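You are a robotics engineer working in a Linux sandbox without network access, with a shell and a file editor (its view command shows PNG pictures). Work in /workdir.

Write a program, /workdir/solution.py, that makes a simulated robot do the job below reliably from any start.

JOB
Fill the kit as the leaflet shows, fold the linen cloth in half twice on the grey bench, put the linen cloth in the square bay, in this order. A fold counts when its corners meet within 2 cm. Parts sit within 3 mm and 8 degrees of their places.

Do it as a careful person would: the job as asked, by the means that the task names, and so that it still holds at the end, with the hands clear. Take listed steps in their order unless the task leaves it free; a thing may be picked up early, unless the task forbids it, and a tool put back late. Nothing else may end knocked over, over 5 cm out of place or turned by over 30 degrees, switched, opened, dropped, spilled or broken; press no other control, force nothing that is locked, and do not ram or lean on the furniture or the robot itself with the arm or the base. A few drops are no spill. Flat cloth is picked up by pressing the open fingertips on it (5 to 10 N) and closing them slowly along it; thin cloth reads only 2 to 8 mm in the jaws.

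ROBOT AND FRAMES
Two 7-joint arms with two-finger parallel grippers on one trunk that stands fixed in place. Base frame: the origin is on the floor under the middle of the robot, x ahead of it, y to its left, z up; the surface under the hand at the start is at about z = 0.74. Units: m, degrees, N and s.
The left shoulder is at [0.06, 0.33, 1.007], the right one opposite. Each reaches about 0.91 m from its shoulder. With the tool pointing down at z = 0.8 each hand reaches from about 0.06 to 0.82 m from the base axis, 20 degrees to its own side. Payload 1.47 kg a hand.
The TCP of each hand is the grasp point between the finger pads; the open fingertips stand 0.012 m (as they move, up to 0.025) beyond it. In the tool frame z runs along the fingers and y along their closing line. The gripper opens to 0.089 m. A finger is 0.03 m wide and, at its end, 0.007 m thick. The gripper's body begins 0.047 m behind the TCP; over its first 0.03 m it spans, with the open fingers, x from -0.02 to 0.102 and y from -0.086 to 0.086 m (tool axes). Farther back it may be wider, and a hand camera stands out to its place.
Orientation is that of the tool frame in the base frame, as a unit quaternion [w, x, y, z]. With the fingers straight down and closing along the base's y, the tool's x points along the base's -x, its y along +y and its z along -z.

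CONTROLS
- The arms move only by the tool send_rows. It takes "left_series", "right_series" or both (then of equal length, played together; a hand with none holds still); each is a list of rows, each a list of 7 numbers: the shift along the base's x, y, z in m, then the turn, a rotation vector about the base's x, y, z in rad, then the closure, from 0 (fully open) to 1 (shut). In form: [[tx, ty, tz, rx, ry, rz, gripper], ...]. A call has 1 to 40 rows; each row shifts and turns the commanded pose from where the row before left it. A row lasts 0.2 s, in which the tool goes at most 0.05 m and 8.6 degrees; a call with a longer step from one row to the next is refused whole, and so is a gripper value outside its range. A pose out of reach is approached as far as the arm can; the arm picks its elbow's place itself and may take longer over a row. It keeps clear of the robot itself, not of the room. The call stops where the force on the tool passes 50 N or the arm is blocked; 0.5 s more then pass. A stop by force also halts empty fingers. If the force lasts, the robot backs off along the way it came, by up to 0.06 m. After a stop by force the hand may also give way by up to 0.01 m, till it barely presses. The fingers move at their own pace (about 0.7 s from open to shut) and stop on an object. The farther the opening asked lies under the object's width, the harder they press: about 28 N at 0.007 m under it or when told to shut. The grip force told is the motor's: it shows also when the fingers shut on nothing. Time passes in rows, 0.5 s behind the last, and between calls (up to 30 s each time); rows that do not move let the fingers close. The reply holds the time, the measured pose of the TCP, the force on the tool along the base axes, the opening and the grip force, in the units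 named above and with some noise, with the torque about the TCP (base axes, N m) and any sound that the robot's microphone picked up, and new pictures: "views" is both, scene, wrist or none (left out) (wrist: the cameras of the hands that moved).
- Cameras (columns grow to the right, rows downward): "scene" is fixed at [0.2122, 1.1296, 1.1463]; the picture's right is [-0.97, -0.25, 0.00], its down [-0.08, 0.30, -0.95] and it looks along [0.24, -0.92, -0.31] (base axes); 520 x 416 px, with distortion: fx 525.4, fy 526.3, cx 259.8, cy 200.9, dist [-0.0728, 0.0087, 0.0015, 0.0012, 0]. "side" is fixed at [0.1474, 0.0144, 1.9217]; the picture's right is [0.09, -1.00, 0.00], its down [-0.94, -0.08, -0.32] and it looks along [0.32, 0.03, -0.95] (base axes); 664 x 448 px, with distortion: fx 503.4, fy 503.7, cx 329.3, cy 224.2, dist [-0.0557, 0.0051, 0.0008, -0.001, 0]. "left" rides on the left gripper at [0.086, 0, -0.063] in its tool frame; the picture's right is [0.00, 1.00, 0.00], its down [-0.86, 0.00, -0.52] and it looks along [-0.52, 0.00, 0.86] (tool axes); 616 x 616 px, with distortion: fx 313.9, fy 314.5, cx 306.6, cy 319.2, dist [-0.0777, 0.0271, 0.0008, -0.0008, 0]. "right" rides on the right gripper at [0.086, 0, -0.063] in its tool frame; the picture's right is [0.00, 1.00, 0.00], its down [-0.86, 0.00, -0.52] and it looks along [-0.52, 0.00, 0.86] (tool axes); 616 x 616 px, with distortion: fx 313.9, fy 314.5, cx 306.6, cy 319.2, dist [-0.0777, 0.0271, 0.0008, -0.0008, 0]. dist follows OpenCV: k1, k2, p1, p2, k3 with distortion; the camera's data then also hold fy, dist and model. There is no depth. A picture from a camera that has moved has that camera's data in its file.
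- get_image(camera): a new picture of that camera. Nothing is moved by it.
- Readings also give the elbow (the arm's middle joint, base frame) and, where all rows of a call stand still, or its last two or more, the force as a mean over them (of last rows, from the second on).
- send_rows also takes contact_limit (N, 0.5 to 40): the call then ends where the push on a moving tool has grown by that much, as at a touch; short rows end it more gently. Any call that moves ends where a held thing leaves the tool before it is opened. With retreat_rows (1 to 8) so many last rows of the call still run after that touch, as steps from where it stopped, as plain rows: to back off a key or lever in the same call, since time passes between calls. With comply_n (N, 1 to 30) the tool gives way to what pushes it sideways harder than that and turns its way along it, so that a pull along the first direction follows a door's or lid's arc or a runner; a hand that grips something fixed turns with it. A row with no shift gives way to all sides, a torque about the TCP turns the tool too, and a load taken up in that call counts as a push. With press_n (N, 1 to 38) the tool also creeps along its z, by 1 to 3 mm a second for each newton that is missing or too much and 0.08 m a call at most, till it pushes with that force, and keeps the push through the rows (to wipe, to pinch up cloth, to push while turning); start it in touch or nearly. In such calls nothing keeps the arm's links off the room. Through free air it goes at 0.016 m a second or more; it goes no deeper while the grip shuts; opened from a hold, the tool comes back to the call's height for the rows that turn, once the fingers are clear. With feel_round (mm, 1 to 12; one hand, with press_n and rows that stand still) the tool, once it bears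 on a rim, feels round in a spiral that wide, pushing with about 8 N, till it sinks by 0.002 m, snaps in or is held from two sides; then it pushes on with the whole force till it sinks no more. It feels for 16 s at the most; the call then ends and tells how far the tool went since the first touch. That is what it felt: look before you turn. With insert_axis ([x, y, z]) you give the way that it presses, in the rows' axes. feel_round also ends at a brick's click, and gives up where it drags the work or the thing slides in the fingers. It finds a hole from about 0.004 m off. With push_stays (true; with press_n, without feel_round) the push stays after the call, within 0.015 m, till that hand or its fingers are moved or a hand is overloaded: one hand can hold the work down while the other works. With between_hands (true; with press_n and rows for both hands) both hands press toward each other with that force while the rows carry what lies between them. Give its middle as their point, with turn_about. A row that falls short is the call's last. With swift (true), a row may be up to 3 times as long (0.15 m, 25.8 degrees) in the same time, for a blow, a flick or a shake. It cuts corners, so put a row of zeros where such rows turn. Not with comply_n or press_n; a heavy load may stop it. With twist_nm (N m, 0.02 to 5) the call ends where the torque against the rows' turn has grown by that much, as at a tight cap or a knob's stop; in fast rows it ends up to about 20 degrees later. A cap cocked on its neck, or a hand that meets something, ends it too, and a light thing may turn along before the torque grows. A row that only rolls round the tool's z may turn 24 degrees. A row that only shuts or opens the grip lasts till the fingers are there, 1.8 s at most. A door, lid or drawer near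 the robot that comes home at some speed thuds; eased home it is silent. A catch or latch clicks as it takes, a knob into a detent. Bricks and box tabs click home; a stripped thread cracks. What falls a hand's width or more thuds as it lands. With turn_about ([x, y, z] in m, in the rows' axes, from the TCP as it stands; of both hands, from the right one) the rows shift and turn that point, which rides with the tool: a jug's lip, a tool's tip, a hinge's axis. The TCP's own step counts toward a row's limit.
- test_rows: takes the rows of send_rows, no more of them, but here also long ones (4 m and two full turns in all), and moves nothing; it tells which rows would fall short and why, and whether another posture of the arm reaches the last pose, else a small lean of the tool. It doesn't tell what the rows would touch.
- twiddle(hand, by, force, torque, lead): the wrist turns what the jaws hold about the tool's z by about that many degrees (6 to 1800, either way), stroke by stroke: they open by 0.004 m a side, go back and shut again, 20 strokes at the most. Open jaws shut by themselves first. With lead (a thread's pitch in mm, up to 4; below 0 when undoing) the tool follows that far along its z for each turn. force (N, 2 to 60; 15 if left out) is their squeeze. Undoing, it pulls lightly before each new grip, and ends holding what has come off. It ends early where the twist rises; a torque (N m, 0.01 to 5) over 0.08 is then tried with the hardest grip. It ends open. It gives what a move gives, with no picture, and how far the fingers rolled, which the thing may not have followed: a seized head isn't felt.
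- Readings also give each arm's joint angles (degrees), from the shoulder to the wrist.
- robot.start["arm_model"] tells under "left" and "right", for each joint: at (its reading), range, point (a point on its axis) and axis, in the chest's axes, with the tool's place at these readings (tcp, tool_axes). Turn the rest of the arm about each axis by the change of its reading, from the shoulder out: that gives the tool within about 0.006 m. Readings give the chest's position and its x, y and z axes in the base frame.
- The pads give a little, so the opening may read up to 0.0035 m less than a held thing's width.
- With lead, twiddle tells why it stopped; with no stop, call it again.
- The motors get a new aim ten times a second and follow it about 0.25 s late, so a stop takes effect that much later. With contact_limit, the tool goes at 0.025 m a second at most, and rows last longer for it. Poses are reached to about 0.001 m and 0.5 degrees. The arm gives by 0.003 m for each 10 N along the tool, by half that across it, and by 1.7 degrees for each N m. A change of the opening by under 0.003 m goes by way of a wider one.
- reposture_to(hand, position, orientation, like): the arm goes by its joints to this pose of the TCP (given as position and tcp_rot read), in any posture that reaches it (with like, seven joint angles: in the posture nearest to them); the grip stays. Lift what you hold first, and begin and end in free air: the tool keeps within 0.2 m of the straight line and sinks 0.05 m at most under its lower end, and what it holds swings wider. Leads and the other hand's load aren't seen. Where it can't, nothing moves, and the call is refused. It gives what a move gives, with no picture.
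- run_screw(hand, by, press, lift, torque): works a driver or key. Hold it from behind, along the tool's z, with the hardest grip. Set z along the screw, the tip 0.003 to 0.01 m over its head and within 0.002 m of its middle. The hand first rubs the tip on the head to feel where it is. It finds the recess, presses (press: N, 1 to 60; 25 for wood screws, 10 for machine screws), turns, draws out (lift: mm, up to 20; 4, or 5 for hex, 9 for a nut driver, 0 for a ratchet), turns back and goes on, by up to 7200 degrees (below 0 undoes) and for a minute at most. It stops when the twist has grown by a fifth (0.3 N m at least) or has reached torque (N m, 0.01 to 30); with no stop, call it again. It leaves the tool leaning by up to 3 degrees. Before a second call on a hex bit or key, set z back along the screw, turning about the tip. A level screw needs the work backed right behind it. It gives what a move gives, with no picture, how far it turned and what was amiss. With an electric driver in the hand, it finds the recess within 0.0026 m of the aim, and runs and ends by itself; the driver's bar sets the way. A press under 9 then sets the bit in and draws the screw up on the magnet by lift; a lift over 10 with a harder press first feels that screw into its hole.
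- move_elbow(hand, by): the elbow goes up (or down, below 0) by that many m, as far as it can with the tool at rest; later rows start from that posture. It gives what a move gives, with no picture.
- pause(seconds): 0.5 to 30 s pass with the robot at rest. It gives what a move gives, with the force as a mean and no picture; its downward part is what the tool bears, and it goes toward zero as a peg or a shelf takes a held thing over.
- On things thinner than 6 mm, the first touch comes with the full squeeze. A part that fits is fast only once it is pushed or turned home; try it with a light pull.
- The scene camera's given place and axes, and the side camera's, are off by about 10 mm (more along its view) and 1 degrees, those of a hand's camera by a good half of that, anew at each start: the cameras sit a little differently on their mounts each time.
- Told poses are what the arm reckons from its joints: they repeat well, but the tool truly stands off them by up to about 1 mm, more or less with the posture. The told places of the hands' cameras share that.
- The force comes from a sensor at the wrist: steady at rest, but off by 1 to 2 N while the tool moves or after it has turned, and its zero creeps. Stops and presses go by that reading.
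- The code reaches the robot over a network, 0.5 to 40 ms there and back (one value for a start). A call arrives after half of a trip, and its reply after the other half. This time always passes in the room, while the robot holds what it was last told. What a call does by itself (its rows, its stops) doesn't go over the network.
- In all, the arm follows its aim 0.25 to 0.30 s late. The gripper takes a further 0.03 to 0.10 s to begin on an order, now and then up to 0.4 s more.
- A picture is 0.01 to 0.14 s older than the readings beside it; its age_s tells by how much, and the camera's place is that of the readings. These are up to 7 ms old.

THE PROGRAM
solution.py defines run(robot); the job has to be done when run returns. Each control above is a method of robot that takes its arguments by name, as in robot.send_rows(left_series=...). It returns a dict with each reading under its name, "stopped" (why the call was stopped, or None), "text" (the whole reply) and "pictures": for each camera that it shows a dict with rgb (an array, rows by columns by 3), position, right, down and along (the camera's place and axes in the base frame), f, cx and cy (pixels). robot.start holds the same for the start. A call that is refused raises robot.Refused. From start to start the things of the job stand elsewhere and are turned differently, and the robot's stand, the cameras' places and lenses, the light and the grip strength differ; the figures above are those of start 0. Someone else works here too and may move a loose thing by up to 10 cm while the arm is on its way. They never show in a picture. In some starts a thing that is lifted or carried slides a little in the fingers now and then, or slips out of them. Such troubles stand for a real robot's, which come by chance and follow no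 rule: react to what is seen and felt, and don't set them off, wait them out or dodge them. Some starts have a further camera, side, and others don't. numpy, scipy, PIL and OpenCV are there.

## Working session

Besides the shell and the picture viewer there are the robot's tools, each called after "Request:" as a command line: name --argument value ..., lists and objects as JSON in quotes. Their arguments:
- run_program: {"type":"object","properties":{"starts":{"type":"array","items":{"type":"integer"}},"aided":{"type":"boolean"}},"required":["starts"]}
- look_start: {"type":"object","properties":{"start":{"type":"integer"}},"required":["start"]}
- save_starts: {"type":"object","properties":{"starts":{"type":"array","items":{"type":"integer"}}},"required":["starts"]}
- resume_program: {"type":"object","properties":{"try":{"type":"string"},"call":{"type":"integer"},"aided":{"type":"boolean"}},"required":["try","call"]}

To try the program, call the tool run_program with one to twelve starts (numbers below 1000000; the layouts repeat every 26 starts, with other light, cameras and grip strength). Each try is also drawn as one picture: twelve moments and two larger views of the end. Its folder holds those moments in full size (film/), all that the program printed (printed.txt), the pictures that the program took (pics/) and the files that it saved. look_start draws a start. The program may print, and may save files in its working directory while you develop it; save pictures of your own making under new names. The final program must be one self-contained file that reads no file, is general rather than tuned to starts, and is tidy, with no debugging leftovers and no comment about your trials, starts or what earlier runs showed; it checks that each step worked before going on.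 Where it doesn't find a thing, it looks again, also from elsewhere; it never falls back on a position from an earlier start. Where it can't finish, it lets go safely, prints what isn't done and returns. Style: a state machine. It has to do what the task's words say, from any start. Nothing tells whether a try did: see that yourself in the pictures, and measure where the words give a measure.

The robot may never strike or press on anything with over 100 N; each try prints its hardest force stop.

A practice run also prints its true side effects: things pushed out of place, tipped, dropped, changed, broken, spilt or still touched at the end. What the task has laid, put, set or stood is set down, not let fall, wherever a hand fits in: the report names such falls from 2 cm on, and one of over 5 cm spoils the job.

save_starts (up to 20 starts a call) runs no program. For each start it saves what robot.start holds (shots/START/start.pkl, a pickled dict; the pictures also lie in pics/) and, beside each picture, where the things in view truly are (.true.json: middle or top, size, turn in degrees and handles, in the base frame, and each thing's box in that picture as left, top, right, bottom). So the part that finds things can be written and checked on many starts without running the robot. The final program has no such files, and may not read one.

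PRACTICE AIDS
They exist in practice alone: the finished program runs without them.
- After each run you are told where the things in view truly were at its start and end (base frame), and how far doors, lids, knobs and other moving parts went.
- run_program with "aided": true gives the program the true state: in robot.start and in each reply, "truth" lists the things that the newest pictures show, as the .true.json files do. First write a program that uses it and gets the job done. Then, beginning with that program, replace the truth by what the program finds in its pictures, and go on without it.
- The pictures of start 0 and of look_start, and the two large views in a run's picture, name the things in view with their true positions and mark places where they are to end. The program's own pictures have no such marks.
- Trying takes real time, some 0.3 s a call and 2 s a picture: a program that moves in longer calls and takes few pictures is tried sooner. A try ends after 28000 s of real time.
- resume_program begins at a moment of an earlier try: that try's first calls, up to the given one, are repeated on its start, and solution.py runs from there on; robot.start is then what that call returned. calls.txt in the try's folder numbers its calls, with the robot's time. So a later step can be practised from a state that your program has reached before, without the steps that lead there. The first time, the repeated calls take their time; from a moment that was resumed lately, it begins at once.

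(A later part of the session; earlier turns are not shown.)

Request:
run_program --starts '[57,64,69,65,66,27,42,72,46,31,38,43]' --aided true

```text
start 57: the program ran to its end; ended at 400 s after 200 calls; force stops 0; side effects: none; picture: runs/119_start57/film.png
truly, at the start (base frame, m): green gel jar middle [0.34, 0.569, 0.766], turned -100.0 degrees; blue gel jar middle [0.301, 0.469, 0.761], turned -118.0 degrees; pink gel jar middle [0.331, 0.402, 0.766], turned 57.0 degrees; purple gel jar middle [0.556, 0.465, 0.766], turned -104.0 degrees; beige gel jar middle [0.448, 0.637, 0.754], turned 119.0 degrees; ring mould middle [0.378, 0.632, 0.751], turned -176.0 degrees; mixing beaker middle [0.408, 0.515, 0.772], turned 124.0 degrees; gloss bottle middle [0.415, 0.438, 0.791], turned 23.0 degrees; yellow tint bottle middle [0.629, 0.548, 0.787], turned 125.0 degrees; red tint bottle middle [0.5, 0.454, 0.787], turned 28.0 degrees; small resin bottle middle [0.587, 0.398, 0.799], turned 164.0 degrees; linen cloth middle [0.475, -0.222, 0.756], its own corners [[0.547, -0.303, 0.741], [0.5, -0.211, 0.74], [0.399, -0.146, 0.741], [0.361, -0.242, 0.741]], 27% lying open; grey bench top [0.685, 0.305, 0.74], turned -90.0 degrees; square bay top [0.462, 0.094, 0.757], turned -90.0 degrees; class kit middle [0.462, 0.177, 0.762], turned -90.0 degrees; kit board middle [0.58, 0.275, 0.75], turned -90.0 degrees
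truly, at the end (base frame, m): green gel jar middle [0.34, 0.569, 0.766], turned -100.0 degrees; blue gel jar middle [0.301, 0.469, 0.761], turned -118.0 degrees; pink gel jar middle [0.331, 0.402, 0.766], turned 57.0 degrees; purple gel jar middle [0.556, 0.465, 0.766], turned -104.0 degrees; beige gel jar middle [0.448, 0.637, 0.754], turned 119.0 degrees; ring mould middle [0.378, 0.632, 0.751], turned -176.0 degrees; mixing beaker middle [0.408, 0.515, 0.772], turned 124.0 degrees; gloss bottle middle [0.415, 0.438, 0.791], turned 23.0 degrees; yellow tint bottle middle [0.629, 0.548, 0.787], turned 125.0 degrees; red tint bottle middle [0.5, 0.454, 0.787], turned 28.0 degrees; small resin bottle middle [0.587, 0.398, 0.799], turned 164.0 degrees; linen cloth middle [0.462, 0.094, 0.761], its own corners [[0.392, 0.034, 0.761], [0.393, 0.036, 0.758], [0.396, 0.036, 0.773], [0.396, 0.033, 0.761]], 24% lying open; grey bench top [0.685, 0.305, 0.74], turned -90.0 degrees; square bay top [0.462, 0.094, 0.757], turned -90.0 degrees; class kit middle [0.462, 0.177, 0.762], turned -90.0 degrees; kit board middle [0.58, 0.275, 0.75], turned -90.0 degrees

start 64: the program ran to its end; ended at 398 s after 218 calls; force stops 0; side effects: none; picture: runs/119_start64/film.png
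truly, at the start (base frame, m): green gel jar middle [0.352, 0.586, 0.754], turned -76.0 degrees; blue gel jar middle [0.418, 0.545, 0.754], turned -21.0 degrees; pink gel jar middle [0.565, 0.361, 0.766], turned -106.0 degrees; purple gel jar middle [0.513, 0.475, 0.766], turned -46.0 degrees; beige gel jar middle [0.3, 0.512, 0.76], turned 10.0 degrees; ring mould middle [0.469, 0.345, 0.763], turned -86.0 degrees; mixing beaker middle [0.421, 0.436, 0.772], turned 59.0 degrees; gloss bottle middle [0.35, 0.359, 0.791], turned 64.0 degrees; yellow tint bottle middle [0.612, 0.478, 0.787], turned 55.0 degrees; red tint bottle middle [0.639, 0.57, 0.751], turned 175.0 degrees; small resin bottle middle [0.537, 0.574, 0.787], turned 170.0 degrees; linen cloth middle [0.513, -0.274, 0.754], its own corners [[0.564, -0.354, 0.741], [0.525, -0.271, 0.74], [0.44, -0.201, 0.743], [0.397, -0.287, 0.741]], 27% lying open; grey bench top [0.685, 0.255, 0.74], turned -90.0 degrees; square bay top [0.462, 0.044, 0.757], turned -90.0 degrees; class kit middle [0.462, 0.127, 0.762], turned -90.0 degrees; kit board middle [0.58, 0.225, 0.75], turned -90.0 degrees
truly, at the end (base frame, m): green gel jar middle [0.352, 0.586, 0.754], turned -76.0 degrees; blue gel jar middle [0.418, 0.545, 0.754], turned -21.0 degrees; pink gel jar middle [0.565, 0.361, 0.766], turned -106.0 degrees; purple gel jar middle [0.513, 0.475, 0.766], turned -46.0 degrees; beige gel jar middle [0.3, 0.512, 0.76], turned 10.0 degrees; ring mould middle [0.469, 0.345, 0.763], turned -86.0 degrees; mixing beaker middle [0.421, 0.436, 0.772], turned 59.0 degrees; gloss bottle middle [0.35, 0.359, 0.791], turned 64.0 degrees; yellow tint bottle middle [0.612, 0.478, 0.787], turned 55.0 degrees; red tint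 bottle middle [0.639, 0.57, 0.751], turned 175.0 degrees; small resin bottle middle [0.537, 0.574, 0.787], turned 170.0 degrees; linen cloth middle [0.466, 0.029, 0.761], its own corners [[0.403, -0.043, 0.759], [0.406, -0.039, 0.759], [0.404, -0.041, 0.76], [0.401, -0.024, 0.77]], 25% lying open; grey bench top [0.685, 0.255, 0.74], turned -90.0 degrees; square bay top [0.462, 0.044, 0.757], turned -90.0 degrees; class kit middle [0.462, 0.127, 0.762], turned -90.0 degrees; kit board middle [0.58, 0.225, 0.75], turned -90.0 degrees

start 69: the program ran to its end; ended at 376 s after 196 calls; force stops 0; side effects: none; picture: runs/119_start69/film.png
truly, at the start (base frame, m): green gel jar middle [0.443, 0.581, 0.754], turned -90.0 degrees; blue gel jar middle [0.551, 0.427, 0.766], turned -108.0 degrees; pink gel jar middle [0.429, 0.441, 0.766], turned 88.0 degrees; purple gel jar middle [0.668, 0.34, 0.766], turned 169.0 degrees; beige gel jar middle [0.761, 0.518, 0.766], turned 49.0 degrees; ring mould middle [0.432, 0.502, 0.763], turned 59.0 degrees; mixing beaker middle [0.572, 0.555, 0.757], turned -178.0 degrees; gloss bottle middle [0.553, 0.352, 0.791], turned -72.0 degrees; yellow tint bottle middle [0.501, 0.554, 0.775], turned -23.0 degrees; red tint bottle middle [0.715, 0.399, 0.787], turned 1.0 degrees; small resin bottle middle [0.599, 0.348, 0.799], turned 15.0 degrees; linen cloth middle [0.546, -0.233, 0.757], its own corners [[0.595, -0.332, 0.741], [0.562, -0.252, 0.741], [0.511, -0.146, 0.741], [0.434, -0.201, 0.741]], 25% lying open; grey bench top [0.785, 0.255, 0.74], turned -90.0 degrees; square bay top [0.562, 0.044, 0.757], turned -90.0 degrees; class kit middle [0.562, 0.127, 0.762], turned -90.0 degrees; kit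 board middle [0.68, 0.225, 0.75], turned -90.0 degrees
truly, at the end (base frame, m): green gel jar middle [0.443, 0.581, 0.754], turned -90.0 degrees; blue gel jar middle [0.551, 0.427, 0.766], turned -108.0 degrees; pink gel jar middle [0.429, 0.441, 0.766], turned 88.0 degrees; purple gel jar middle [0.668, 0.34, 0.766], turned 169.0 degrees; beige gel jar middle [0.761, 0.518, 0.766], turned 49.0 degrees; ring mould middle [0.432, 0.502, 0.763], turned 59.0 degrees; mixing beaker middle [0.572, 0.555, 0.757], turned -178.0 degrees; gloss bottle middle [0.553, 0.352, 0.791], turned -72.0 degrees; yellow tint bottle middle [0.501, 0.554, 0.775], turned -23.0 degrees; red tint bottle middle [0.715, 0.399, 0.787], turned 1.0 degrees; small resin bottle middle [0.599, 0.348, 0.799], turned 15.0 degrees; linen cloth middle [0.567, 0.032, 0.762], its own corners [[0.504, -0.039, 0.758], [0.509, -0.037, 0.759], [0.507, -0.036, 0.76], [0.502, -0.02, 0.769]], 25% lying open; grey bench top [0.785, 0.255, 0.74], turned -90.0 degrees; square bay top [0.562, 0.045, 0.757], turned -90.0 degrees; class kit middle [0.562, 0.128, 0.762], turned -90.0 degrees; kit board middle [0.68, 0.225, 0.75], turned -90.0 degrees

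start 65: the program ran to its end; ended at 419 s after 231 calls; force stops 0; side effects: none; picture: runs/119_start65/film.png
truly, at the start (base frame, m): green gel jar middle [0.377, 0.491, 0.766], turned 99.0 degrees; blue gel jar middle [0.403, 0.395, 0.766], turned -74.0 degrees; pink gel jar middle [0.655, 0.421, 0.766], turned 144.0 degrees; purple gel jar middle [0.451, 0.529, 0.766], turned -169.0 degrees; beige gel jar middle [0.587, 0.594, 0.754], turned 71.0 degrees; ring mould middle [0.476, 0.405, 0.763], turned -90.0 degrees; mixing beaker middle [0.492, 0.609, 0.76], turned 0.0 degrees; gloss bottle middle [0.528, 0.446, 0.791], turned -163.0 degrees; yellow tint bottle middle [0.508, 0.55, 0.787], turned -113.0 degrees; red tint bottle middle [0.655, 0.531, 0.787], turned -177.0 degrees; small resin bottle middle [0.721, 0.568, 0.799], turned 125.0 degrees; linen cloth middle [0.491, -0.214, 0.755], its own corners [[0.57, -0.287, 0.741], [0.511, -0.222, 0.741], [0.418, -0.149, 0.741], [0.383, -0.253, 0.741]], 27% lying open; grey bench top [0.735, 0.305, 0.74], turned -90.0 degrees; square bay top [0.512, 0.094, 0.757], turned -90.0 degrees; class kit middle [0.512, 0.177, 0.762], turned -90.0 degrees
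truly, at the end (base frame, m): green gel jar middle [0.377, 0.491, 0.766], turned 99.0 degrees; blue gel jar middle [0.403, 0.395, 0.766], turned -74.0 degrees; pink gel jar middle [0.655, 0.421, 0.766], turned 144.0 degrees; purple gel jar middle [0.451, 0.529, 0.766], turned -169.0 degrees; beige gel jar middle [0.587, 0.594, 0.754], turned 71.0 degrees; ring mould middle [0.476, 0.405, 0.763], turned -90.0 degrees; mixing beaker middle [0.492, 0.609, 0.76], turned 0.0 degrees; gloss bottle middle [0.528, 0.446, 0.791], turned -163.0 degrees; yellow tint bottle middle [0.508, 0.55, 0.787], turned -113.0 degrees; red tint bottle middle [0.655, 0.531, 0.787], turned -177.0 degrees; small resin bottle middle [0.721, 0.568, 0.799], turned 125.0 degrees; linen cloth middle [0.512, 0.09, 0.762], its own corners [[0.448, 0.024, 0.761], [0.448, 0.036, 0.76], [0.445, 0.031, 0.765], [0.447, 0.032, 0.77]], 24% lying open; grey bench top [0.735, 0.305, 0.74], turned -90.0 degrees; square bay top [0.512, 0.095, 0.757], turned -90.0 degrees; class kit middle [0.512, 0.178, 0.762], turned -90.0 degrees; kit board middle [0.63, 0.275, 0.75], turned -90.0 degrees

start 66: the program ran to its end; ended at 372 s after 201 calls; force stops 0; side effects: none; picture: runs/119_start66/film.png
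truly, at the start (base frame, m): green gel jar middle [0.531, 0.543, 0.754], turned -54.0 degrees; blue gel jar middle [0.389, 0.517, 0.754], turned 92.0 degrees; pink gel jar middle [0.334, 0.497, 0.754], turned 137.0 degrees; purple gel jar middle [0.462, 0.513, 0.754], turned 108.0 degrees; beige gel jar middle [0.363, 0.364, 0.766], turned 149.0 degrees; ring mould middle [0.426, 0.305, 0.763], turned -90.0 degrees; mixing beaker middle [0.582, 0.513, 0.757], turned -175.0 degrees; gloss bottle middle [0.614, 0.402, 0.791], turned 150.0 degrees; yellow tint bottle middle [0.574, 0.328, 0.787], turned 153.0 degrees; red tint bottle middle [0.41, 0.432, 0.787], turned 145.0 degrees; small resin bottle middle [0.333, 0.308, 0.799], turned 41.0 degrees; linen cloth middle [0.489, -0.232, 0.756], its own corners [[0.504, -0.355, 0.741], [0.498, -0.263, 0.741], [0.471, -0.141, 0.741], [0.373, -0.204, 0.741]], 28% lying open; grey bench top [0.685, 0.205, 0.74], turned -90.0 degrees; square bay top [0.462, -0.006, 0.757], turned -90.0 degrees; class kit middle [0.462, 0.077, 0.762], turned -90.0 degrees; kit board middle [0.58, 0.175, 0.75], turned -90.0 degrees
truly, at the end (base frame, m): green gel jar middle [0.531, 0.543, 0.754], turned -54.0 degrees; blue gel jar middle [0.389, 0.517, 0.754], turned 92.0 degrees; pink gel jar middle [0.334, 0.497, 0.754], turned 137.0 degrees; purple gel jar middle [0.462, 0.513, 0.754], turned 108.0 degrees; beige gel jar middle [0.363, 0.364, 0.766], turned 149.0 degrees; ring mould middle [0.426, 0.305, 0.763], turned -90.0 degrees; mixing beaker middle [0.582, 0.513, 0.757], turned -175.0 degrees; gloss bottle middle [0.614, 0.402, 0.791], turned 150.0 degrees; yellow tint bottle middle [0.574, 0.328, 0.787], turned 153.0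 degrees; red tint bottle middle [0.41, 0.432, 0.787], turned 144.0 degrees; small resin bottle middle [0.333, 0.308, 0.799], turned 41.0 degrees; linen cloth middle [0.462, -0.009, 0.762], its own corners [[0.397, -0.081, 0.758], [0.396, -0.064, 0.758], [0.396, -0.067, 0.759], [0.397, -0.067, 0.768]], 25% lying open; grey bench top [0.685, 0.205, 0.74], turned -90.0 degrees; square bay top [0.462, -0.006, 0.757], turned -90.0 degrees; class kit middle [0.462, 0.077, 0.762], turned -90.0 degrees; kit board middle [0.58, 0.175, 0.75], turned -90.0 degrees

start 27: the program ran to its end; ended at 472 s after 249 calls; force stops 0; side effects: none; picture: runs/119_start27/film.png
truly, at the start (base frame, m): green gel jar middle [0.372, 0.578, 0.754], turned -56.0 degrees; blue gel jar middle [0.473, 0.486, 0.766], turned 29.0 degrees; pink gel jar middle [0.558, 0.46, 0.766], turned 113.0 degrees; purple gel jar middle [0.487, 0.593, 0.754], turned -105.0 degrees; beige gel jar middle [0.428, 0.582, 0.754], turned 170.0 degrees; ring mould middle [0.603, 0.355, 0.763], turned -153.0 degrees; mixing beaker middle [0.516, 0.394, 0.772], turned -8.0 degrees; gloss bottle middle [0.424, 0.376, 0.791], turned 116.0 degrees; yellow tint bottle middle [0.297, 0.356, 0.775], turned 19.0 degrees; red tint bottle middle [0.612, 0.558, 0.751], turned -180.0 degrees; small resin bottle middle [0.668, 0.463, 0.799], turned 97.0 degrees; linen cloth middle [0.47, -0.246, 0.757], its own corners [[0.534, -0.334, 0.741], [0.493, -0.249, 0.741], [0.43, -0.173, 0.741], [0.359, -0.285, 0.741]], 26% lying open; grey bench top [0.685, 0.255, 0.74], turned -90.0 degrees; square bay top [0.462, 0.044, 0.757], turned -90.0 degrees; class kit middle [0.462, 0.127, 0.762], turned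 -90.0 degrees; kit board middle [0.58, 0.225, 0.75], turned -90.0 degrees
truly, at the end (base frame, m): green gel jar middle [0.372, 0.578, 0.754], turned -56.0 degrees; blue gel jar middle [0.473, 0.486, 0.766], turned 29.0 degrees; pink gel jar middle [0.558, 0.46, 0.766], turned 113.0 degrees; purple gel jar middle [0.487, 0.593, 0.754], turned -105.0 degrees; beige gel jar middle [0.428, 0.582, 0.754], turned 170.0 degrees; ring mould middle [0.603, 0.355, 0.763], turned -152.0 degrees; mixing beaker middle [0.516, 0.394, 0.772], turned -8.0 degrees; gloss bottle middle [0.424, 0.376, 0.791], turned 116.0 degrees; yellow tint bottle middle [0.297, 0.356, 0.775], turned 19.0 degrees; red tint bottle middle [0.612, 0.558, 0.751], turned -180.0 degrees; small resin bottle middle [0.668, 0.463, 0.799], turned 97.0 degrees; linen cloth middle [0.464, 0.035, 0.76], its own corners [[0.405, -0.037, 0.761], [0.405, -0.038, 0.759], [0.404, -0.022, 0.778], [0.406, -0.033, 0.77]], 26% lying open; grey bench top [0.685, 0.255, 0.74], turned -90.0 degrees; square bay top [0.462, 0.044, 0.757], turned -90.0 degrees; class kit middle [0.462, 0.127, 0.762], turned -90.0 degrees; kit board middle [0.58, 0.225, 0.75], turned -90.0 degrees

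start 42: the program ran to its end; ended at 387 s after 211 calls; force stops 0; side effects: none; picture: runs/119_start42/film.png
truly, at the start (base frame, m): green gel jar middle [0.469, 0.197, 0.766], turned 109.0 degrees; blue gel jar middle [0.383, 0.194, 0.766], turned 14.0 degrees; pink gel jar middle [0.558, 0.346, 0.766], turned -44.0 degrees; purple gel jar middle [0.569, 0.44, 0.754], turned 25.0 degrees; beige gel jar middle [0.504, 0.41, 0.754], turned -114.0 degrees; ring mould middle [0.494, 0.332, 0.763], turned -169.0 degrees; mixing beaker middle [0.643, 0.242, 0.772], turned 82.0 degrees; gloss bottle middle [0.392, 0.272, 0.791], turned -9.0 degrees; yellow tint bottle middle [0.623, 0.289, 0.787], turned -13.0 degrees; red tint bottle middle [0.573, 0.269, 0.787], turned -105.0 degrees; small resin bottle middle [0.714, 0.332, 0.799], turned -164.0 degrees; linen cloth middle [0.582, -0.378, 0.753], its own corners [[0.59, -0.484, 0.741], [0.589, -0.393, 0.74], [0.534, -0.285, 0.741], [0.501, -0.31, 0.741]], 24% lying open; grey bench top [0.735, 0.105, 0.74], turned -90.0 degrees; square bay top [0.512, -0.106, 0.757], turned -90.0 degrees; class kit middle [0.512, -0.023, 0.762], turned -90.0 degrees; kit board middle [0.63, 0.075, 0.75], turned -90.0 degrees
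truly, at the end (base frame, m): green gel jar middle [0.469, 0.197, 0.766], turned 109.0 degrees; blue gel jar middle [0.383, 0.194, 0.766], turned 14.0 degrees; pink gel jar middle [0.558, 0.346, 0.766], turned -43.0 degrees; purple gel jar middle [0.569, 0.44, 0.754], turned 25.0 degrees; beige gel jar middle [0.504, 0.41, 0.754], turned -114.0 degrees; ring mould middle [0.494, 0.332, 0.763], turned -169.0 degrees; mixing beaker middle [0.643, 0.242, 0.772], turned 82.0 degrees; gloss bottle middle [0.392, 0.272, 0.791], turned -9.0 degrees; yellow tint bottle middle [0.623, 0.289, 0.787], turned -13.0 degrees; red tint bottle middle [0.573, 0.269, 0.787], turned -104.0 degrees; small resin bottle middle [0.714, 0.332, 0.799], turned -164.0 degrees; linen cloth middle [0.518, -0.116, 0.761], its own corners [[0.459, -0.192, 0.758], [0.459, -0.181, 0.759], [0.456, -0.18, 0.759], [0.455, -0.174, 0.77]], 26% lying open; grey bench top [0.735, 0.105, 0.74], turned -90.0 degrees; square bay top [0.512, -0.105, 0.757], turned -90.0 degrees; class kit middle [0.512, -0.022, 0.762], turned -90.0 degrees; kit board middle [0.63, 0.075, 0.75], turned -90.0 degrees

start 72: the program ran to its end; ended at 343 s after 137 calls; force stops 0; side effects: none; picture: runs/119_start72/film.png
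truly, at the start (base frame, m): green gel jar middle [0.672, 0.328, 0.766], turned -170.0 degrees; blue gel jar middle [0.75, 0.467, 0.766], turned 137.0 degrees; pink gel jar middle [0.525, 0.335, 0.766], turned -100.0 degrees; purple gel jar middle [0.399, 0.236, 0.76], turned -97.0 degrees; beige gel jar middle [0.662, 0.504, 0.754], turned -92.0 degrees; ring mould middle [0.519, 0.455, 0.763], turned 24.0 degrees; mixing beaker middle [0.54, 0.516, 0.76], turned 86.0 degrees; gloss bottle middle [0.605, 0.498, 0.779], turned -93.0 degrees; yellow tint bottle middle [0.422, 0.393, 0.787], turned 67.0 degrees; red tint bottle middle [0.555, 0.393, 0.787], turned 137.0 degrees; small resin bottle middle [0.616, 0.298, 0.799], turned 125.0 degrees; linen cloth middle [0.539, -0.259, 0.757], its own corners [[0.555, -0.372, 0.741], [0.56, -0.269, 0.741], [0.524, -0.175, 0.741], [0.425, -0.219, 0.741]], 27% lying open; grey bench top [0.785, 0.205, 0.74], turned -90.0 degrees; square bay top [0.562, -0.006, 0.757], turned -90.0 degrees; class kit middle [0.562, 0.077, 0.762], turned -90.0 degrees
truly, at the end (base frame, m): green gel jar middle [0.672, 0.328, 0.766], turned -170.0 degrees; blue gel jar middle [0.75, 0.467, 0.766], turned 137.0 degrees; pink gel jar middle [0.525, 0.335, 0.766], turned -100.0 degrees; purple gel jar middle [0.399, 0.236, 0.76], turned -97.0 degrees; beige gel jar middle [0.662, 0.504, 0.754], turned -92.0 degrees; ring mould middle [0.519, 0.455, 0.763], turned 24.0 degrees; mixing beaker middle [0.54, 0.516, 0.76], turned 86.0 degrees; gloss bottle middle [0.605, 0.498, 0.779], turned -93.0 degrees; yellow tint bottle middle [0.422, 0.393, 0.787], turned 67.0 degrees; red tint bottle middle [0.555, 0.393, 0.787], turned 137.0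 degrees; small resin bottle middle [0.616, 0.298, 0.799], turned 125.0 degrees; linen cloth middle [0.587, -0.306, 0.742], its own corners [[0.479, -0.467, 0.741], [0.431, -0.21, 0.741], [0.678, -0.149, 0.757], [0.733, -0.414, 0.754]], 94% lying open; grey bench top [0.785, 0.205, 0.74], turned -90.0 degrees; square bay top [0.562, -0.006, 0.757], turned -90.0 degrees

start 46: the program ran to its end; ended at 389 s after 203 calls; force stops 0; side effects: none; picture: runs/119_start46/film.png
truly, at the start (base frame, m): green gel jar middle [0.672, 0.328, 0.766], turned -170.0 degrees; blue gel jar middle [0.75, 0.467, 0.766], turned 136.0 degrees; pink gel jar middle [0.525, 0.335, 0.766], turned -100.0 degrees; purple gel jar middle [0.399, 0.236, 0.76], turned -97.0 degrees; beige gel jar middle [0.662, 0.504, 0.754], turned -92.0 degrees; ring mould middle [0.519, 0.455, 0.763], turned 24.0 degrees; mixing beaker middle [0.54, 0.516, 0.76], turned 86.0 degrees; gloss bottle middle [0.605, 0.498, 0.779], turned -94.0 degrees; yellow tint bottle middle [0.422, 0.393, 0.787], turned 66.0 degrees; red tint bottle middle [0.555, 0.393, 0.787], turned 137.0 degrees; small resin bottle middle [0.616, 0.298, 0.799], turned 125.0 degrees; linen cloth middle [0.539, -0.259, 0.757], its own corners [[0.555, -0.372, 0.741], [0.56, -0.27, 0.741], [0.524, -0.175, 0.741], [0.424, -0.219, 0.741]], 27% lying open; grey bench top [0.785, 0.205, 0.74], turned -90.0 degrees; square bay top [0.562, -0.006, 0.757], turned -90.0 degrees; class kit middle [0.562, 0.077, 0.762], turned -90.0 degrees; kit board middle [0.68, 0.175, 0.75], turned -90.0 degrees
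truly, at the end (base frame, m): green gel jar middle [0.672, 0.328, 0.766], turned -170.0 degrees; blue gel jar middle [0.75, 0.467, 0.766], turned 137.0 degrees; pink gel jar middle [0.525, 0.335, 0.766], turned -100.0 degrees; purple gel jar middle [0.399, 0.236, 0.76], turned -97.0 degrees; beige gel jar middle [0.662, 0.504, 0.754], turned -92.0 degrees; ring mould middle [0.519, 0.455, 0.763], turned 24.0 degrees; mixing beaker middle [0.54, 0.516, 0.76], turned 86.0 degrees; gloss bottle middle [0.605, 0.498, 0.779], turned -94.0 degrees; yellow tint bottle middle [0.422, 0.393, 0.787], turned 67.0 degrees; red tint bottle middle [0.555, 0.393, 0.787], turned 137.0 degrees; small resin bottle middle [0.616, 0.298, 0.799], turned 125.0 degrees; linen cloth middle [0.503, -0.295, 0.744], its own corners [[0.446, -0.362, 0.742], [0.448, -0.36, 0.742], [0.439, -0.365, 0.747], [0.441, -0.365, 0.756]], 26% lying open; grey bench top [0.785, 0.205, 0.74], turned -90.0 degrees; square bay top [0.562, -0.006, 0.757], turned -90.0 degrees; class kit middle [0.562, 0.077, 0.762], turned -90.0 degrees

start 31: the program ran to its end; ended at 397 s after 218 calls; force stops 0; side effects: none; picture: runs/119_start31/film.png
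truly, at the start (base frame, m): green gel jar middle [0.34, 0.569, 0.766], turned -100.0 degrees; blue gel jar middle [0.301, 0.469, 0.761], turned -118.0 degrees; pink gel jar middle [0.331, 0.402, 0.766], turned 57.0 degrees; purple gel jar middle [0.556, 0.465, 0.766], turned -104.0 degrees; beige gel jar middle [0.448, 0.637, 0.754], turned 119.0 degrees; ring mould middle [0.378, 0.632, 0.751], turned -176.0 degrees; mixing beaker middle [0.408, 0.515, 0.772], turned 124.0 degrees; gloss bottle middle [0.415, 0.438, 0.791], turned 23.0 degrees; yellow tint bottle middle [0.629, 0.548, 0.787], turned 125.0 degrees; red tint bottle middle [0.5, 0.454, 0.787], turned 28.0 degrees; small resin bottle middle [0.587, 0.398, 0.799], turned 164.0 degrees; linen cloth middle [0.475, -0.222, 0.756], its own corners [[0.547, -0.303, 0.741], [0.5, -0.211, 0.74], [0.399, -0.146, 0.741], [0.361, -0.242, 0.741]], 27% lying open; grey bench top [0.685, 0.305, 0.74], turned -90.0 degrees; square bay top [0.462, 0.094, 0.757], turned -90.0 degrees; class kit middle [0.462, 0.177, 0.762], turned -90.0 degrees; kit board middle [0.58, 0.275, 0.75], turned -90.0 degrees
truly, at the end (base frame, m): green gel jar middle [0.34, 0.569, 0.766], turned -100.0 degrees; blue gel jar middle [0.301, 0.469, 0.761], turned -118.0 degrees; pink gel jar middle [0.331, 0.402, 0.766], turned 57.0 degrees; purple gel jar middle [0.556, 0.465, 0.766], turned -104.0 degrees; beige gel jar middle [0.448, 0.637, 0.754], turned 119.0 degrees; ring mould middle [0.378, 0.632, 0.751], turned -176.0 degrees; mixing beaker middle [0.408, 0.515, 0.772], turned 124.0 degrees; gloss bottle middle [0.415, 0.438, 0.791], turned 23.0 degrees; yellow tint bottle middle [0.629, 0.548, 0.787], turned 125.0 degrees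; red tint bottle middle [0.5, 0.454, 0.787], turned 28.0 degrees; small resin bottle middle [0.587, 0.398, 0.799], turned 164.0 degrees; linen cloth middle [0.459, 0.081, 0.764], its own corners [[0.397, 0.017, 0.758], [0.399, 0.021, 0.759], [0.395, 0.022, 0.759], [0.398, 0.026, 0.768]], 21% lying open; grey bench top [0.685, 0.305, 0.74], turned -90.0 degrees; square bay top [0.462, 0.094, 0.757], turned -90.0 degrees; class kit middle [0.462, 0.177, 0.762], turned -90.0 degrees; kit board middle [0.58, 0.275, 0.75], turned -90.0 degrees

start 38: the program ran to its end; ended at 369 s after 192 calls; force stops 0; side effects: none; picture: runs/119_start38/film.png
truly, at the start (base frame, m): green gel jar middle [0.352, 0.586, 0.754], turned -76.0 degrees; blue gel jar middle [0.418, 0.545, 0.754], turned -21.0 degrees; pink gel jar middle [0.565, 0.361, 0.766], turned -106.0 degrees; purple gel jar middle [0.513, 0.475, 0.766], turned -46.0 degrees; beige gel jar middle [0.3, 0.512, 0.76], turned 10.0 degrees; ring mould middle [0.469, 0.345, 0.763], turned -86.0 degrees; mixing beaker middle [0.421, 0.436, 0.772], turned 59.0 degrees; gloss bottle middle [0.35, 0.359, 0.791], turned 64.0 degrees; yellow tint bottle middle [0.612, 0.478, 0.787], turned 55.0 degrees; red tint bottle middle [0.639, 0.57, 0.751], turned 175.0 degrees; small resin bottle middle [0.537, 0.574, 0.787], turned 170.0 degrees; linen cloth middle [0.513, -0.274, 0.754], its own corners [[0.564, -0.354, 0.741], [0.525, -0.271, 0.74], [0.44, -0.201, 0.743], [0.397, -0.287, 0.741]], 27% lying open; grey bench top [0.685, 0.255, 0.74], turned -90.0 degrees; square bay top [0.462, 0.044, 0.757], turned -90.0 degrees; class kit middle [0.462, 0.127, 0.762], turned -90.0 degrees;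 folded green t-shirt middle [0.449, 0.907, 0.771], turned -89.0 degrees
truly, at the end (base frame, m): green gel jar middle [0.352, 0.586, 0.754], turned -76.0 degrees; blue gel jar middle [0.418, 0.545, 0.754], turned -21.0 degrees; pink gel jar middle [0.565, 0.361, 0.766], turned -106.0 degrees; purple gel jar middle [0.513, 0.475, 0.766], turned -46.0 degrees; beige gel jar middle [0.3, 0.512, 0.76], turned 10.0 degrees; ring mould middle [0.469, 0.345, 0.763], turned -86.0 degrees; mixing beaker middle [0.421, 0.436, 0.772], turned 59.0 degrees; gloss bottle middle [0.35, 0.359, 0.791], turned 64.0 degrees; yellow tint bottle middle [0.612, 0.478, 0.787], turned 55.0 degrees; red tint bottle middle [0.639, 0.57, 0.751], turned 175.0 degrees; small resin bottle middle [0.537, 0.574, 0.787], turned 170.0 degrees; linen cloth middle [0.462, 0.033, 0.76], its own corners [[0.399, -0.037, 0.758], [0.402, -0.033, 0.759], [0.401, -0.037, 0.76], [0.399, -0.023, 0.77]], 26% lying open; grey bench top [0.685, 0.255, 0.74], turned -90.0 degrees; square bay top [0.462, 0.044, 0.757], turned -90.0 degrees; class kit middle [0.462, 0.127, 0.762], turned -90.0 degrees; kit board middle [0.58, 0.225, 0.75], turned -90.0 degrees

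start 43: the program ran to its end; ended at 327 s after 159 calls; force stops 0; side effects: none; picture: runs/119_start43/film.png
truly, at the start (base frame, m): green gel jar middle [0.443, 0.581, 0.754], turned -90.0 degrees; blue gel jar middle [0.551, 0.427, 0.766], turned -108.0 degrees; pink gel jar middle [0.429, 0.441, 0.766], turned 88.0 degrees; purple gel jar middle [0.668, 0.34, 0.766], turned 169.0 degrees; beige gel jar middle [0.761, 0.518, 0.766], turned 49.0 degrees; ring mould middle [0.432, 0.502, 0.763], turned 59.0 degrees; mixing beaker middle [0.572, 0.555, 0.757], turned -178.0 degrees; gloss bottle middle [0.553, 0.352, 0.791], turned -72.0 degrees; yellow tint bottle middle [0.501, 0.554, 0.775], turned -23.0 degrees; red tint bottle middle [0.715, 0.399, 0.787], turned 1.0 degrees; small resin bottle middle [0.599, 0.348, 0.799], turned 15.0 degrees; linen cloth middle [0.546, -0.232, 0.757], its own corners [[0.595, -0.332, 0.741], [0.562, -0.252, 0.741], [0.511, -0.146, 0.741], [0.434, -0.201, 0.741]], 25% lying open; grey bench top [0.785, 0.255, 0.74], turned -90.0 degrees; square bay top [0.562, 0.044, 0.757], turned -90.0 degrees; class kit middle [0.562, 0.127, 0.762], turned -90.0 degrees; kit board middle [0.68, 0.225, 0.75], turned -90.0 degrees
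truly, at the end (base frame, m): green gel jar middle [0.443, 0.581, 0.754], turned -90.0 degrees; blue gel jar middle [0.551, 0.427, 0.766], turned -108.0 degrees; pink gel jar middle [0.429, 0.441, 0.766], turned 88.0 degrees; purple gel jar middle [0.668, 0.34, 0.766], turned 169.0 degrees; beige gel jar middle [0.761, 0.518, 0.766], turned 49.0 degrees; ring mould middle [0.432, 0.502, 0.763], turned 59.0 degrees; mixing beaker middle [0.572, 0.555, 0.757], turned -178.0 degrees; gloss bottle middle [0.553, 0.352, 0.791], turned -72.0 degrees; yellow tint bottle middle [0.501, 0.554, 0.775], turned -23.0 degrees; red tint bottle middle [0.715, 0.399, 0.787], turned 1.0 degrees; small resin bottle middle [0.599, 0.348, 0.799], turned 15.0 degrees; linen cloth middle [0.517, -0.24, 0.743], its own corners [[0.46, -0.312, 0.741], [0.464, -0.311, 0.742], [0.461, -0.314, 0.742], [0.446, -0.302, 0.75]], 27% lying open; grey bench top [0.785, 0.255, 0.74], turned -90.0 degrees; square bay top [0.562, 0.044, 0.757], turned -90.0 degrees; class kit middle [0.562, 0.127, 0.762], turned -90.0 degrees
```

```bash
cd /workdir && W=150 ./st 119 | grep -v -e '^[0-9]* [a-z_]*$' -e '^   c[0-9]' -e '^END' -e '^   bite'
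```

```text
== 119_start27
VARIANT 27 (45, 55)
  a0.24 214x136 f0.60
   try c3:20 c0:20 
OPEN_CLOTH: the cloth has moved
  a0.25 213x137 f0.62
   try c3:20 c0:20 
   span 224 jaw 2.0 2.0
  a0.99 275x276 f0.95 gap 24 at 161,-223 1230 skew -14 true -18 z 5,0,0,14
  a0.91 280x267 f0.89 gap 14 at -96,-193
   try c2:25 c1:23 
   span 235 jaw 2.0 2.0
  a0.98 263x276 f0.99 gap 15 at 143,-497 0321 skew 5 true 2 z 10,17,13,0
  a0.44 140x242 f0.94 STRIP 01 al -1 bk -4 23 al 11 bk 6 z 12,0,38,37
  a0.26 139x140 f0.97 PACKET S32 b 4,4,-1,-7 s 5,4,-6,-2 z 5,1,31,18
  a0.26 140x141 f0.98 PACKET S19 b 1,1,1,-2 s 1,0,-2,0 z 4,1,20,12
   grip 9.2 F8 S21 b 2,2,-2,-2 s 2,2,-3,0 z 5,1,21,13 at -95,-339 top 28
   in 9.2 F0 S26 b 5,6,-11,1 s 1,1,0,0 z 3,1,21,13 at -56,-78 top 30
   free 55.2 F-0 S25 b 4,5,-11,1 s 0,0,0,-1 z 3,1,20,12 at -57,-76 top 20
  bay True 163,153 -83,-94 80,59 FINAL S25 b 4,5,-11,1 s 0,0,0,-1 z 4,2,21,13 at -57,-76
   pat 2.8 F-0 S25 b 4,5,-11,1 s 0,0,1,-1 z 3,1,20,12 at -57,-76 top 20
== 119_start31
VARIANT 31 (70, 72)
  a0.26 205x151 f0.61
   try c3:20 c0:25 
   span 221 jaw 1.7 2.0
  a0.96 273x273 f0.94 gap 22 at 158,-479 1230 skew -20 true -22 z 3,0,0,13
  a0.98 277x272 f0.95 gap 12 at 144,-222 1230 skew -17 true -20 z 0,0,0,13
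  a0.98 273x275 f0.95 gap 20 at 157,-208 1230 skew 5 true 4 z 1,0,0,14
  a0.43 143x239 f0.92 STRIP 01 al 2 bk 4 23 al 0 bk 2 z 0,1,37,34
  a0.26 139x140 f0.97 PACKET S10 b -1,1,2,-2 s 2,-2,1,-1 z 0,0,1,10
  a0.26 140x140 f0.97 PACKET S9 b -1,1,2,-1 s 2,-2,1,-1 z 0,0,1,9
   grip 11.6 F7 S11 b -2,0,2,0 s 2,-2,1,-2 z 0,0,1,10 at -88,-342 top 30
   in 9.6 F3 S19 b 8,2,0,-9 s -1,-2,2,1 z 0,1,2,9 at -64,-72 top 36
   free 72.3 F-0 S16 b 7,1,-1,-6 s 0,-2,2,1 z 0,1,2,10 at -66,-69 top 30
  bay True 167,124 -94,-78 73,46 FINAL S16 b 7,1,-1,-6 s 0,-2,2,1 z 1,2,3,11 at -66,-69
   pat 3.6 F-0 S13 b 5,1,0,-4 s 0,-2,2,-1 z 0,1,1,10 at -65,-72 top 22
== 119_start38
VARIANT 38 (70, 72)
  a0.26 181x151 f0.68
   try c3:21 c0:24 
   span 235 jaw 2.0 2.0
  a1.00 275x274 f0.97 gap 13 at 134,-222 1230 skew -10 true -12 z 4,0,2,14
  a0.98 275x274 f0.95 gap 19 at 146,-212 1230 skew 4 true 1 z 4,0,2,14
  a0.43 142x239 f0.92 STRIP 01 al -2 bk 3 23 al -2 bk 1 z 6,7,42,35
  a0.26 140x142 f0.96 PACKET S13 b 0,-2,3,-1 s 2,-1,1,-3 z 2,2,3,14
  a0.26 141x141 f0.96 PACKET S11 b -1,-2,2,0 s 2,-1,1,-1 z 0,1,2,11
   grip 9.9 F6 S12 b 0,-1,3,-1 s 2,-1,0,-2 z 0,1,2,11 at -86,-347 top 30
   in 9.6 F0 S19 b 5,2,5,-11 s 1,-1,0,0 z 1,1,2,12 at -63,-76 top 33
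   free 71.6 F0 S20 b 5,2,5,-11 s 1,-2,-1,0 z 1,1,2,13 at -61,-78 top 22
  bay True 111,125 -71,-90 40,35 FINAL S20 b 5,2,5,-11 s 1,-2,-1,0 z 2,2,3,14 at -61,-78
   pat 4.0 F0 S18 b 4,1,4,-10 s 1,-2,-1,1 z 0,1,2,12 at -62,-78 top 18
== 119_start42
VARIANT 42 (28, 44)
  a0.23 121x202 f0.67
   try c3:21 c0:24 
   span 235 jaw 2.0 2.0
  a0.96 269x275 f0.95 gap 20 at 119,-222 1230 skew -13 true -13 z 0,0,0,14
  a0.99 271x279 f0.95 gap 14 at 135,-489 1230 skew -8 true -10 z 0,0,0,9
  a1.00 274x279 f0.95 gap 11 at 134,-485 1230 skew 4 true 2 z 0,0,0,9
  a0.43 143x237 f0.93 STRIP 01 al 1 bk 2 23 al -2 bk 0 z 0,1,40,32
  a0.26 139x140 f0.97 PACKET S15 b -1,-1,3,-1 s 0,-1,2,-1 z 0,0,1,15
  a0.26 140x139 f0.98 PACKET S11 b -2,-1,2,0 s 0,-1,2,0 z 0,0,1,11
   grip 3.6 F5 S12 b -2,-1,3,-1 s -1,-1,2,0 z 0,0,1,12 at -106,-330 top 25
   in 3.3 F2 S21 b 10,-1,-2,-7 s -2,-3,2,3 z 0,1,1,12 at -52,-77 top 27
   free 44.6 F1 S22 b 10,-1,-2,-8 s -2,-2,1,2 z 0,1,1,12 at -53,-76 top 17
STOW_CLOTH: the cloth does not show
== 119_start43
VARIANT 43 (70, 46)
SIGHT_RIGHT: the kit does not show
  a0.22 218x110 f0.67
   try c3:21 c0:24 
   span 219 jaw 2.0 2.0
  a0.97 269x274 f0.95 gap 12 at 141,-481 1230 skew -12 true -14 z 12,0,0,13
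  a0.96 267x277 f0.95 gap 17 at 132,-211 1230 skew 5 true 3 z 11,0,0,13
  a0.43 140x237 f0.94 STRIP 01 al 0 bk 4 23 al -3 bk 1 z 0,1,36,30
  a0.26 141x141 f0.96 PACKET S10 b -1,-1,2,0 s 2,-2,0,-1 z 0,1,2,10
  a0.28 142x154 f0.94 PACKET S22 b 2,2,5,-9 s -2,-6,-3,11 z 0,1,1,9
== 119_start46
VARIANT 46 (70, 46)
SIGHT_RIGHT: the kit does not show
  a0.25 118x210 f0.75
   try c3:24 c0:24 
   closed left 0.0 right 1.2
   closed left 1.5
   closed right 2.1
   span 235 jaw 1.5 2.1
  a0.97 280x273 f0.93 gap 19 at 128,-219 1230 skew -14 true -19 z 2,0,0,18
  a0.98 280x274 f0.94 gap 11 at -63,-548 1230 skew -12 true -17 z 2,0,0,8
  a1.01 280x278 f0.95 gap 8 at -63,-551 1230 skew 6 true 0 z 0,0,0,11
  a0.43 144x236 f0.92 STRIP 01 al -1 bk 3 23 al -3 bk 1 z 1,2,46,39
  a0.26 142x139 f0.97 PACKET S13 b 0,-2,2,1 s 1,-2,2,-1 z 1,1,8,14
  a0.27 142x147 f0.94 PACKET S16 b -1,-3,2,2 s -3,-5,5,3 z 1,1,6,15
== 119_start57
VARIANT 57 (28, 55)
  a0.26 209x151 f0.61
   try c3:20 c0:26 
   span 209 jaw 2.0 2.0
  a0.76 246x272 f0.82
   try c2:25 c1:24 
   span 235 jaw 2.0 2.5
  a1.00 277x277 f0.95 gap 17 at 142,-223 0321 skew 7 true 6 z 5,11,13,0
  a0.44 139x242 f0.94 STRIP 01 al -6 bk -1 23 al 16 bk -1 z 8,0,42,51
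  a0.27 141x142 f0.98 PACKET S25 b -1,-6,6,1 s 4,3,-6,-1 z 5,0,20,4
  a0.27 141x142 f0.98 PACKET S18 b -1,-7,6,2 s 3,3,-4,-2 z 3,0,11,2
   grip 3.9 F7 S20 b -1,-8,7,2 s 3,3,-4,-2 z 3,0,11,2 at -85,-340 top 35
   in 3.9 F-1 S15 b 1,-3,-1,2 s 2,1,-2,-3 z 4,0,15,4 at -64,-61 top 38
   free 55.2 F-0 S16 b 1,-3,-1,2 s 3,2,-2,-3 z 3,0,16,3 at -67,-60 top 28
  bay True 168,140 -93,-71 75,69 FINAL S16 b 1,-3,-1,2 s 3,2,-2,-3 z 4,1,17,4 at -67,-60
   pat 3.1 F-0 S15 b 1,-1,-1,2 s 2,1,-2,-2 z 3,0,15,3 at -67,-59 top 18
== 119_start64
VARIANT 64 (28, 55)
  a0.26 181x151 f0.68
   try c3:20 c0:23 
   span 235 jaw 1.9 1.9
  a1.01 277x275 f0.96 gap 18 at 166,-220 1230 skew -11 true -13 z 1,0,2,18
  a1.02 277x276 f0.97 gap 10 at 148,-491 1230 skew -11 true -11 z 1,0,2,7
  a0.99 281x272 f0.94 gap 13 at 153,-480 1230 skew 4 true 3 z 0,0,2,9
  a0.43 143x242 f0.91 STRIP 01 al -2 bk 1 23 al -3 bk 0 z 5,5,41,35
  a0.26 142x140 f0.96 PACKET S15 b 0,-1,2,-2 s 0,-2,2,-1 z 1,2,3,16
  a0.26 142x139 f0.97 PACKET S12 b 1,-1,2,-1 s 0,-2,2,1 z 0,1,2,12
   grip 8.3 F7 S12 b 1,-1,2,-1 s -1,-2,2,1 z 0,1,2,12 at -88,-340 top 28
   in 7.7 F0 S21 b 6,2,4,-12 s -1,-3,-1,4 z 1,1,2,12 at -51,-82 top 31
   free 55.0 F-0 S20 b 5,2,4,-12 s 0,-3,0,3 z 1,2,3,12 at -54,-81 top 24
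  bay True 153,146 -70,-91 83,55 FINAL S20 b 5,2,4,-12 s 0,-3,0,3 z 2,3,4,13 at -54,-81
   pat 4.5 F0 S22 b 6,2,4,-13 s 1,-3,-1,3 z 1,1,2,12 at -58,-81 top 16
== 119_start65
VARIANT 65 (45, 55)
  a0.27 212x144 f0.63
   try c3:20 c0:18 
   closed left 2.3 right 0.0
   closed right 1.7
   span 235 jaw 1.7 1.7
  a0.99 275x276 f0.95 gap 27 at 135,-218
  a1.00 278x274 f0.96 gap 9 at -138,-468 1230 skew -13 true -17 z 0,0,0,10
  a0.98 281x274 f0.93 gap 9 at -141,-477 1230 skew 11 true 8 z 0,0,0,11
  a0.43 142x243 f0.91 STRIP 01 al 0 bk 3 23 al -1 bk -1 z 3,4,36,35
  a0.26 140x142 f0.96 PACKET S25 b -1,1,5,-5 s 2,0,3,-5 z 2,2,8,25
  a0.27 142x141 f0.97 PACKET S10 b -2,-1,4,0 s 1,-2,0,1 z 2,2,7,12
   grip 11.2 F6 S10 b -2,-2,4,1 s 1,-2,1,1 z 1,2,7,11 at -84,-343 top 28
   in 9.9 F3 S13 b 7,-5,0,-1 s -1,-1,2,0 z 3,2,7,13 at -59,-64 top 31
   free 55.1 F-1 S13 b 7,-5,0,-1 s -1,-1,2,0 z 3,2,7,13 at -60,-62 top 24
  bay True 151,136 -75,-74 76,62 FINAL S13 b 7,-5,0,-1 s -1,-1,2,0 z 4,3,8,14 at -60,-62
   pat 3.6 F-1 S12 b 7,-5,0,-1 s -1,-1,2,0 z 3,2,7,12 at -63,-64 top 23
== 119_start66
VARIANT 66 (45, 55)
  a0.27 130x225 f0.67
   try c3:21 c0:23 
   span 222 jaw 2.0 1.7
  a1.00 276x276 f0.96 gap 14 at 157,-230 1230 skew -9 true -9 z 4,0,0,14
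  a0.99 273x274 f0.96 gap 19 at 171,-225 1230 skew 0 true 1 z 4,0,0,14
  a0.43 143x239 f0.93 STRIP 01 al -1 bk 3 23 al -2 bk 0 z 0,1,36,32
  a0.26 141x141 f0.97 PACKET S15 b -2,-3,4,1 s 4,0,-2,-3 z 0,1,2,13
  a0.26 141x141 f0.97 PACKET S13 b -3,-3,4,3 s 4,0,-2,-1 z 0,1,1,10
   grip 11.9 F7 S13 b -3,-3,4,3 s 3,0,-2,-2 z 0,1,1,10 at -85,-338 top 28
   in 11.2 F0 S18 b 12,-6,-3,-2 s -1,0,0,1 z 0,0,1,8 at -60,-68 top 31
   free 55.1 F-0 S17 b 11,-6,-2,-2 s -1,0,1,0 z 0,0,1,10 at -61,-66 top 28
  bay True 151,139 -76,-78 75,61 FINAL S17 b 11,-6,-2,-2 s -1,0,1,0 z 1,1,2,11 at -61,-66
   pat 2.6 F-1 S17 b 11,-6,-3,-3 s 0,1,1,-1 z 0,0,1,10 at -64,-64 top 17
== 119_start69
VARIANT 69 (28, 55)
SIGHT_RIGHT: the kit does not show
  a0.22 218x110 f0.68
   try c3:21 c0:25 
   span 219 jaw 1.5 2.3
  a0.96 272x275 f0.94 gap 12 at 152,-485 1230 skew -16 true -17 z 17,0,0,13
  a0.95 267x275 f0.95 gap 19 at 150,-214 1230 skew 5 true 5 z 15,0,0,13
  a0.43 140x244 f0.92 STRIP 01 al 0 bk 5 23 al -4 bk 1 z 0,1,40,36
  a0.26 141x140 f0.97 PACKET S11 b 0,0,1,0 s 1,-3,1,0 z 0,1,2,11
  a0.26 141x140 f0.97 PACKET S11 b -1,0,0,0 s 1,-4,0,2 z 0,1,1,10
   grip 8.7 F6 S10 b 0,0,1,0 s 2,-4,1,2 z 0,1,1,10 at -87,-344 top 30
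   in 8.0 F0 S22 b 6,3,4,-13 s 1,-4,-2,4 z 0,1,2,10 at -53,-80 top 33
   free 55.5 F0 S22 b 6,3,4,-13 s 1,-4,-2,4 z 0,1,2,10 at -54,-79 top 25
  bay False 191,166 -99,-108 92,58 FINAL S22 b 6,3,4,-13 s 1,-4,-2,4 z 1,2,3,11 at -54,-79
   pat 3.0 F0 S22 b 6,4,3,-13 s 2,-3,-1,4 z 0,1,2,11 at -56,-78 top 23
== 119_start72
VARIANT 72 (28, 44)
  a0.25 118x210 f0.73
   try c3:21 c0:26 
   closed left 1.9 right 1.1
   closed right 0.0
   closed right 2.7
   span 187 jaw 1.9 2.7
  a0.55 250x231 f0.69
   try c1:23 c0:25 
   span 235 jaw 1.6 1.9
  a0.85 250x274 f0.90
   try c3:26 c0:24 none
   try c2:22 c3:28 
   span 235 jaw 1.9 1.9
  a0.98 267x277 f0.97 gap 14 at -132,-276 0123 skew 13 true 10 z 0,0,16,13
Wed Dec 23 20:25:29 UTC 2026
```

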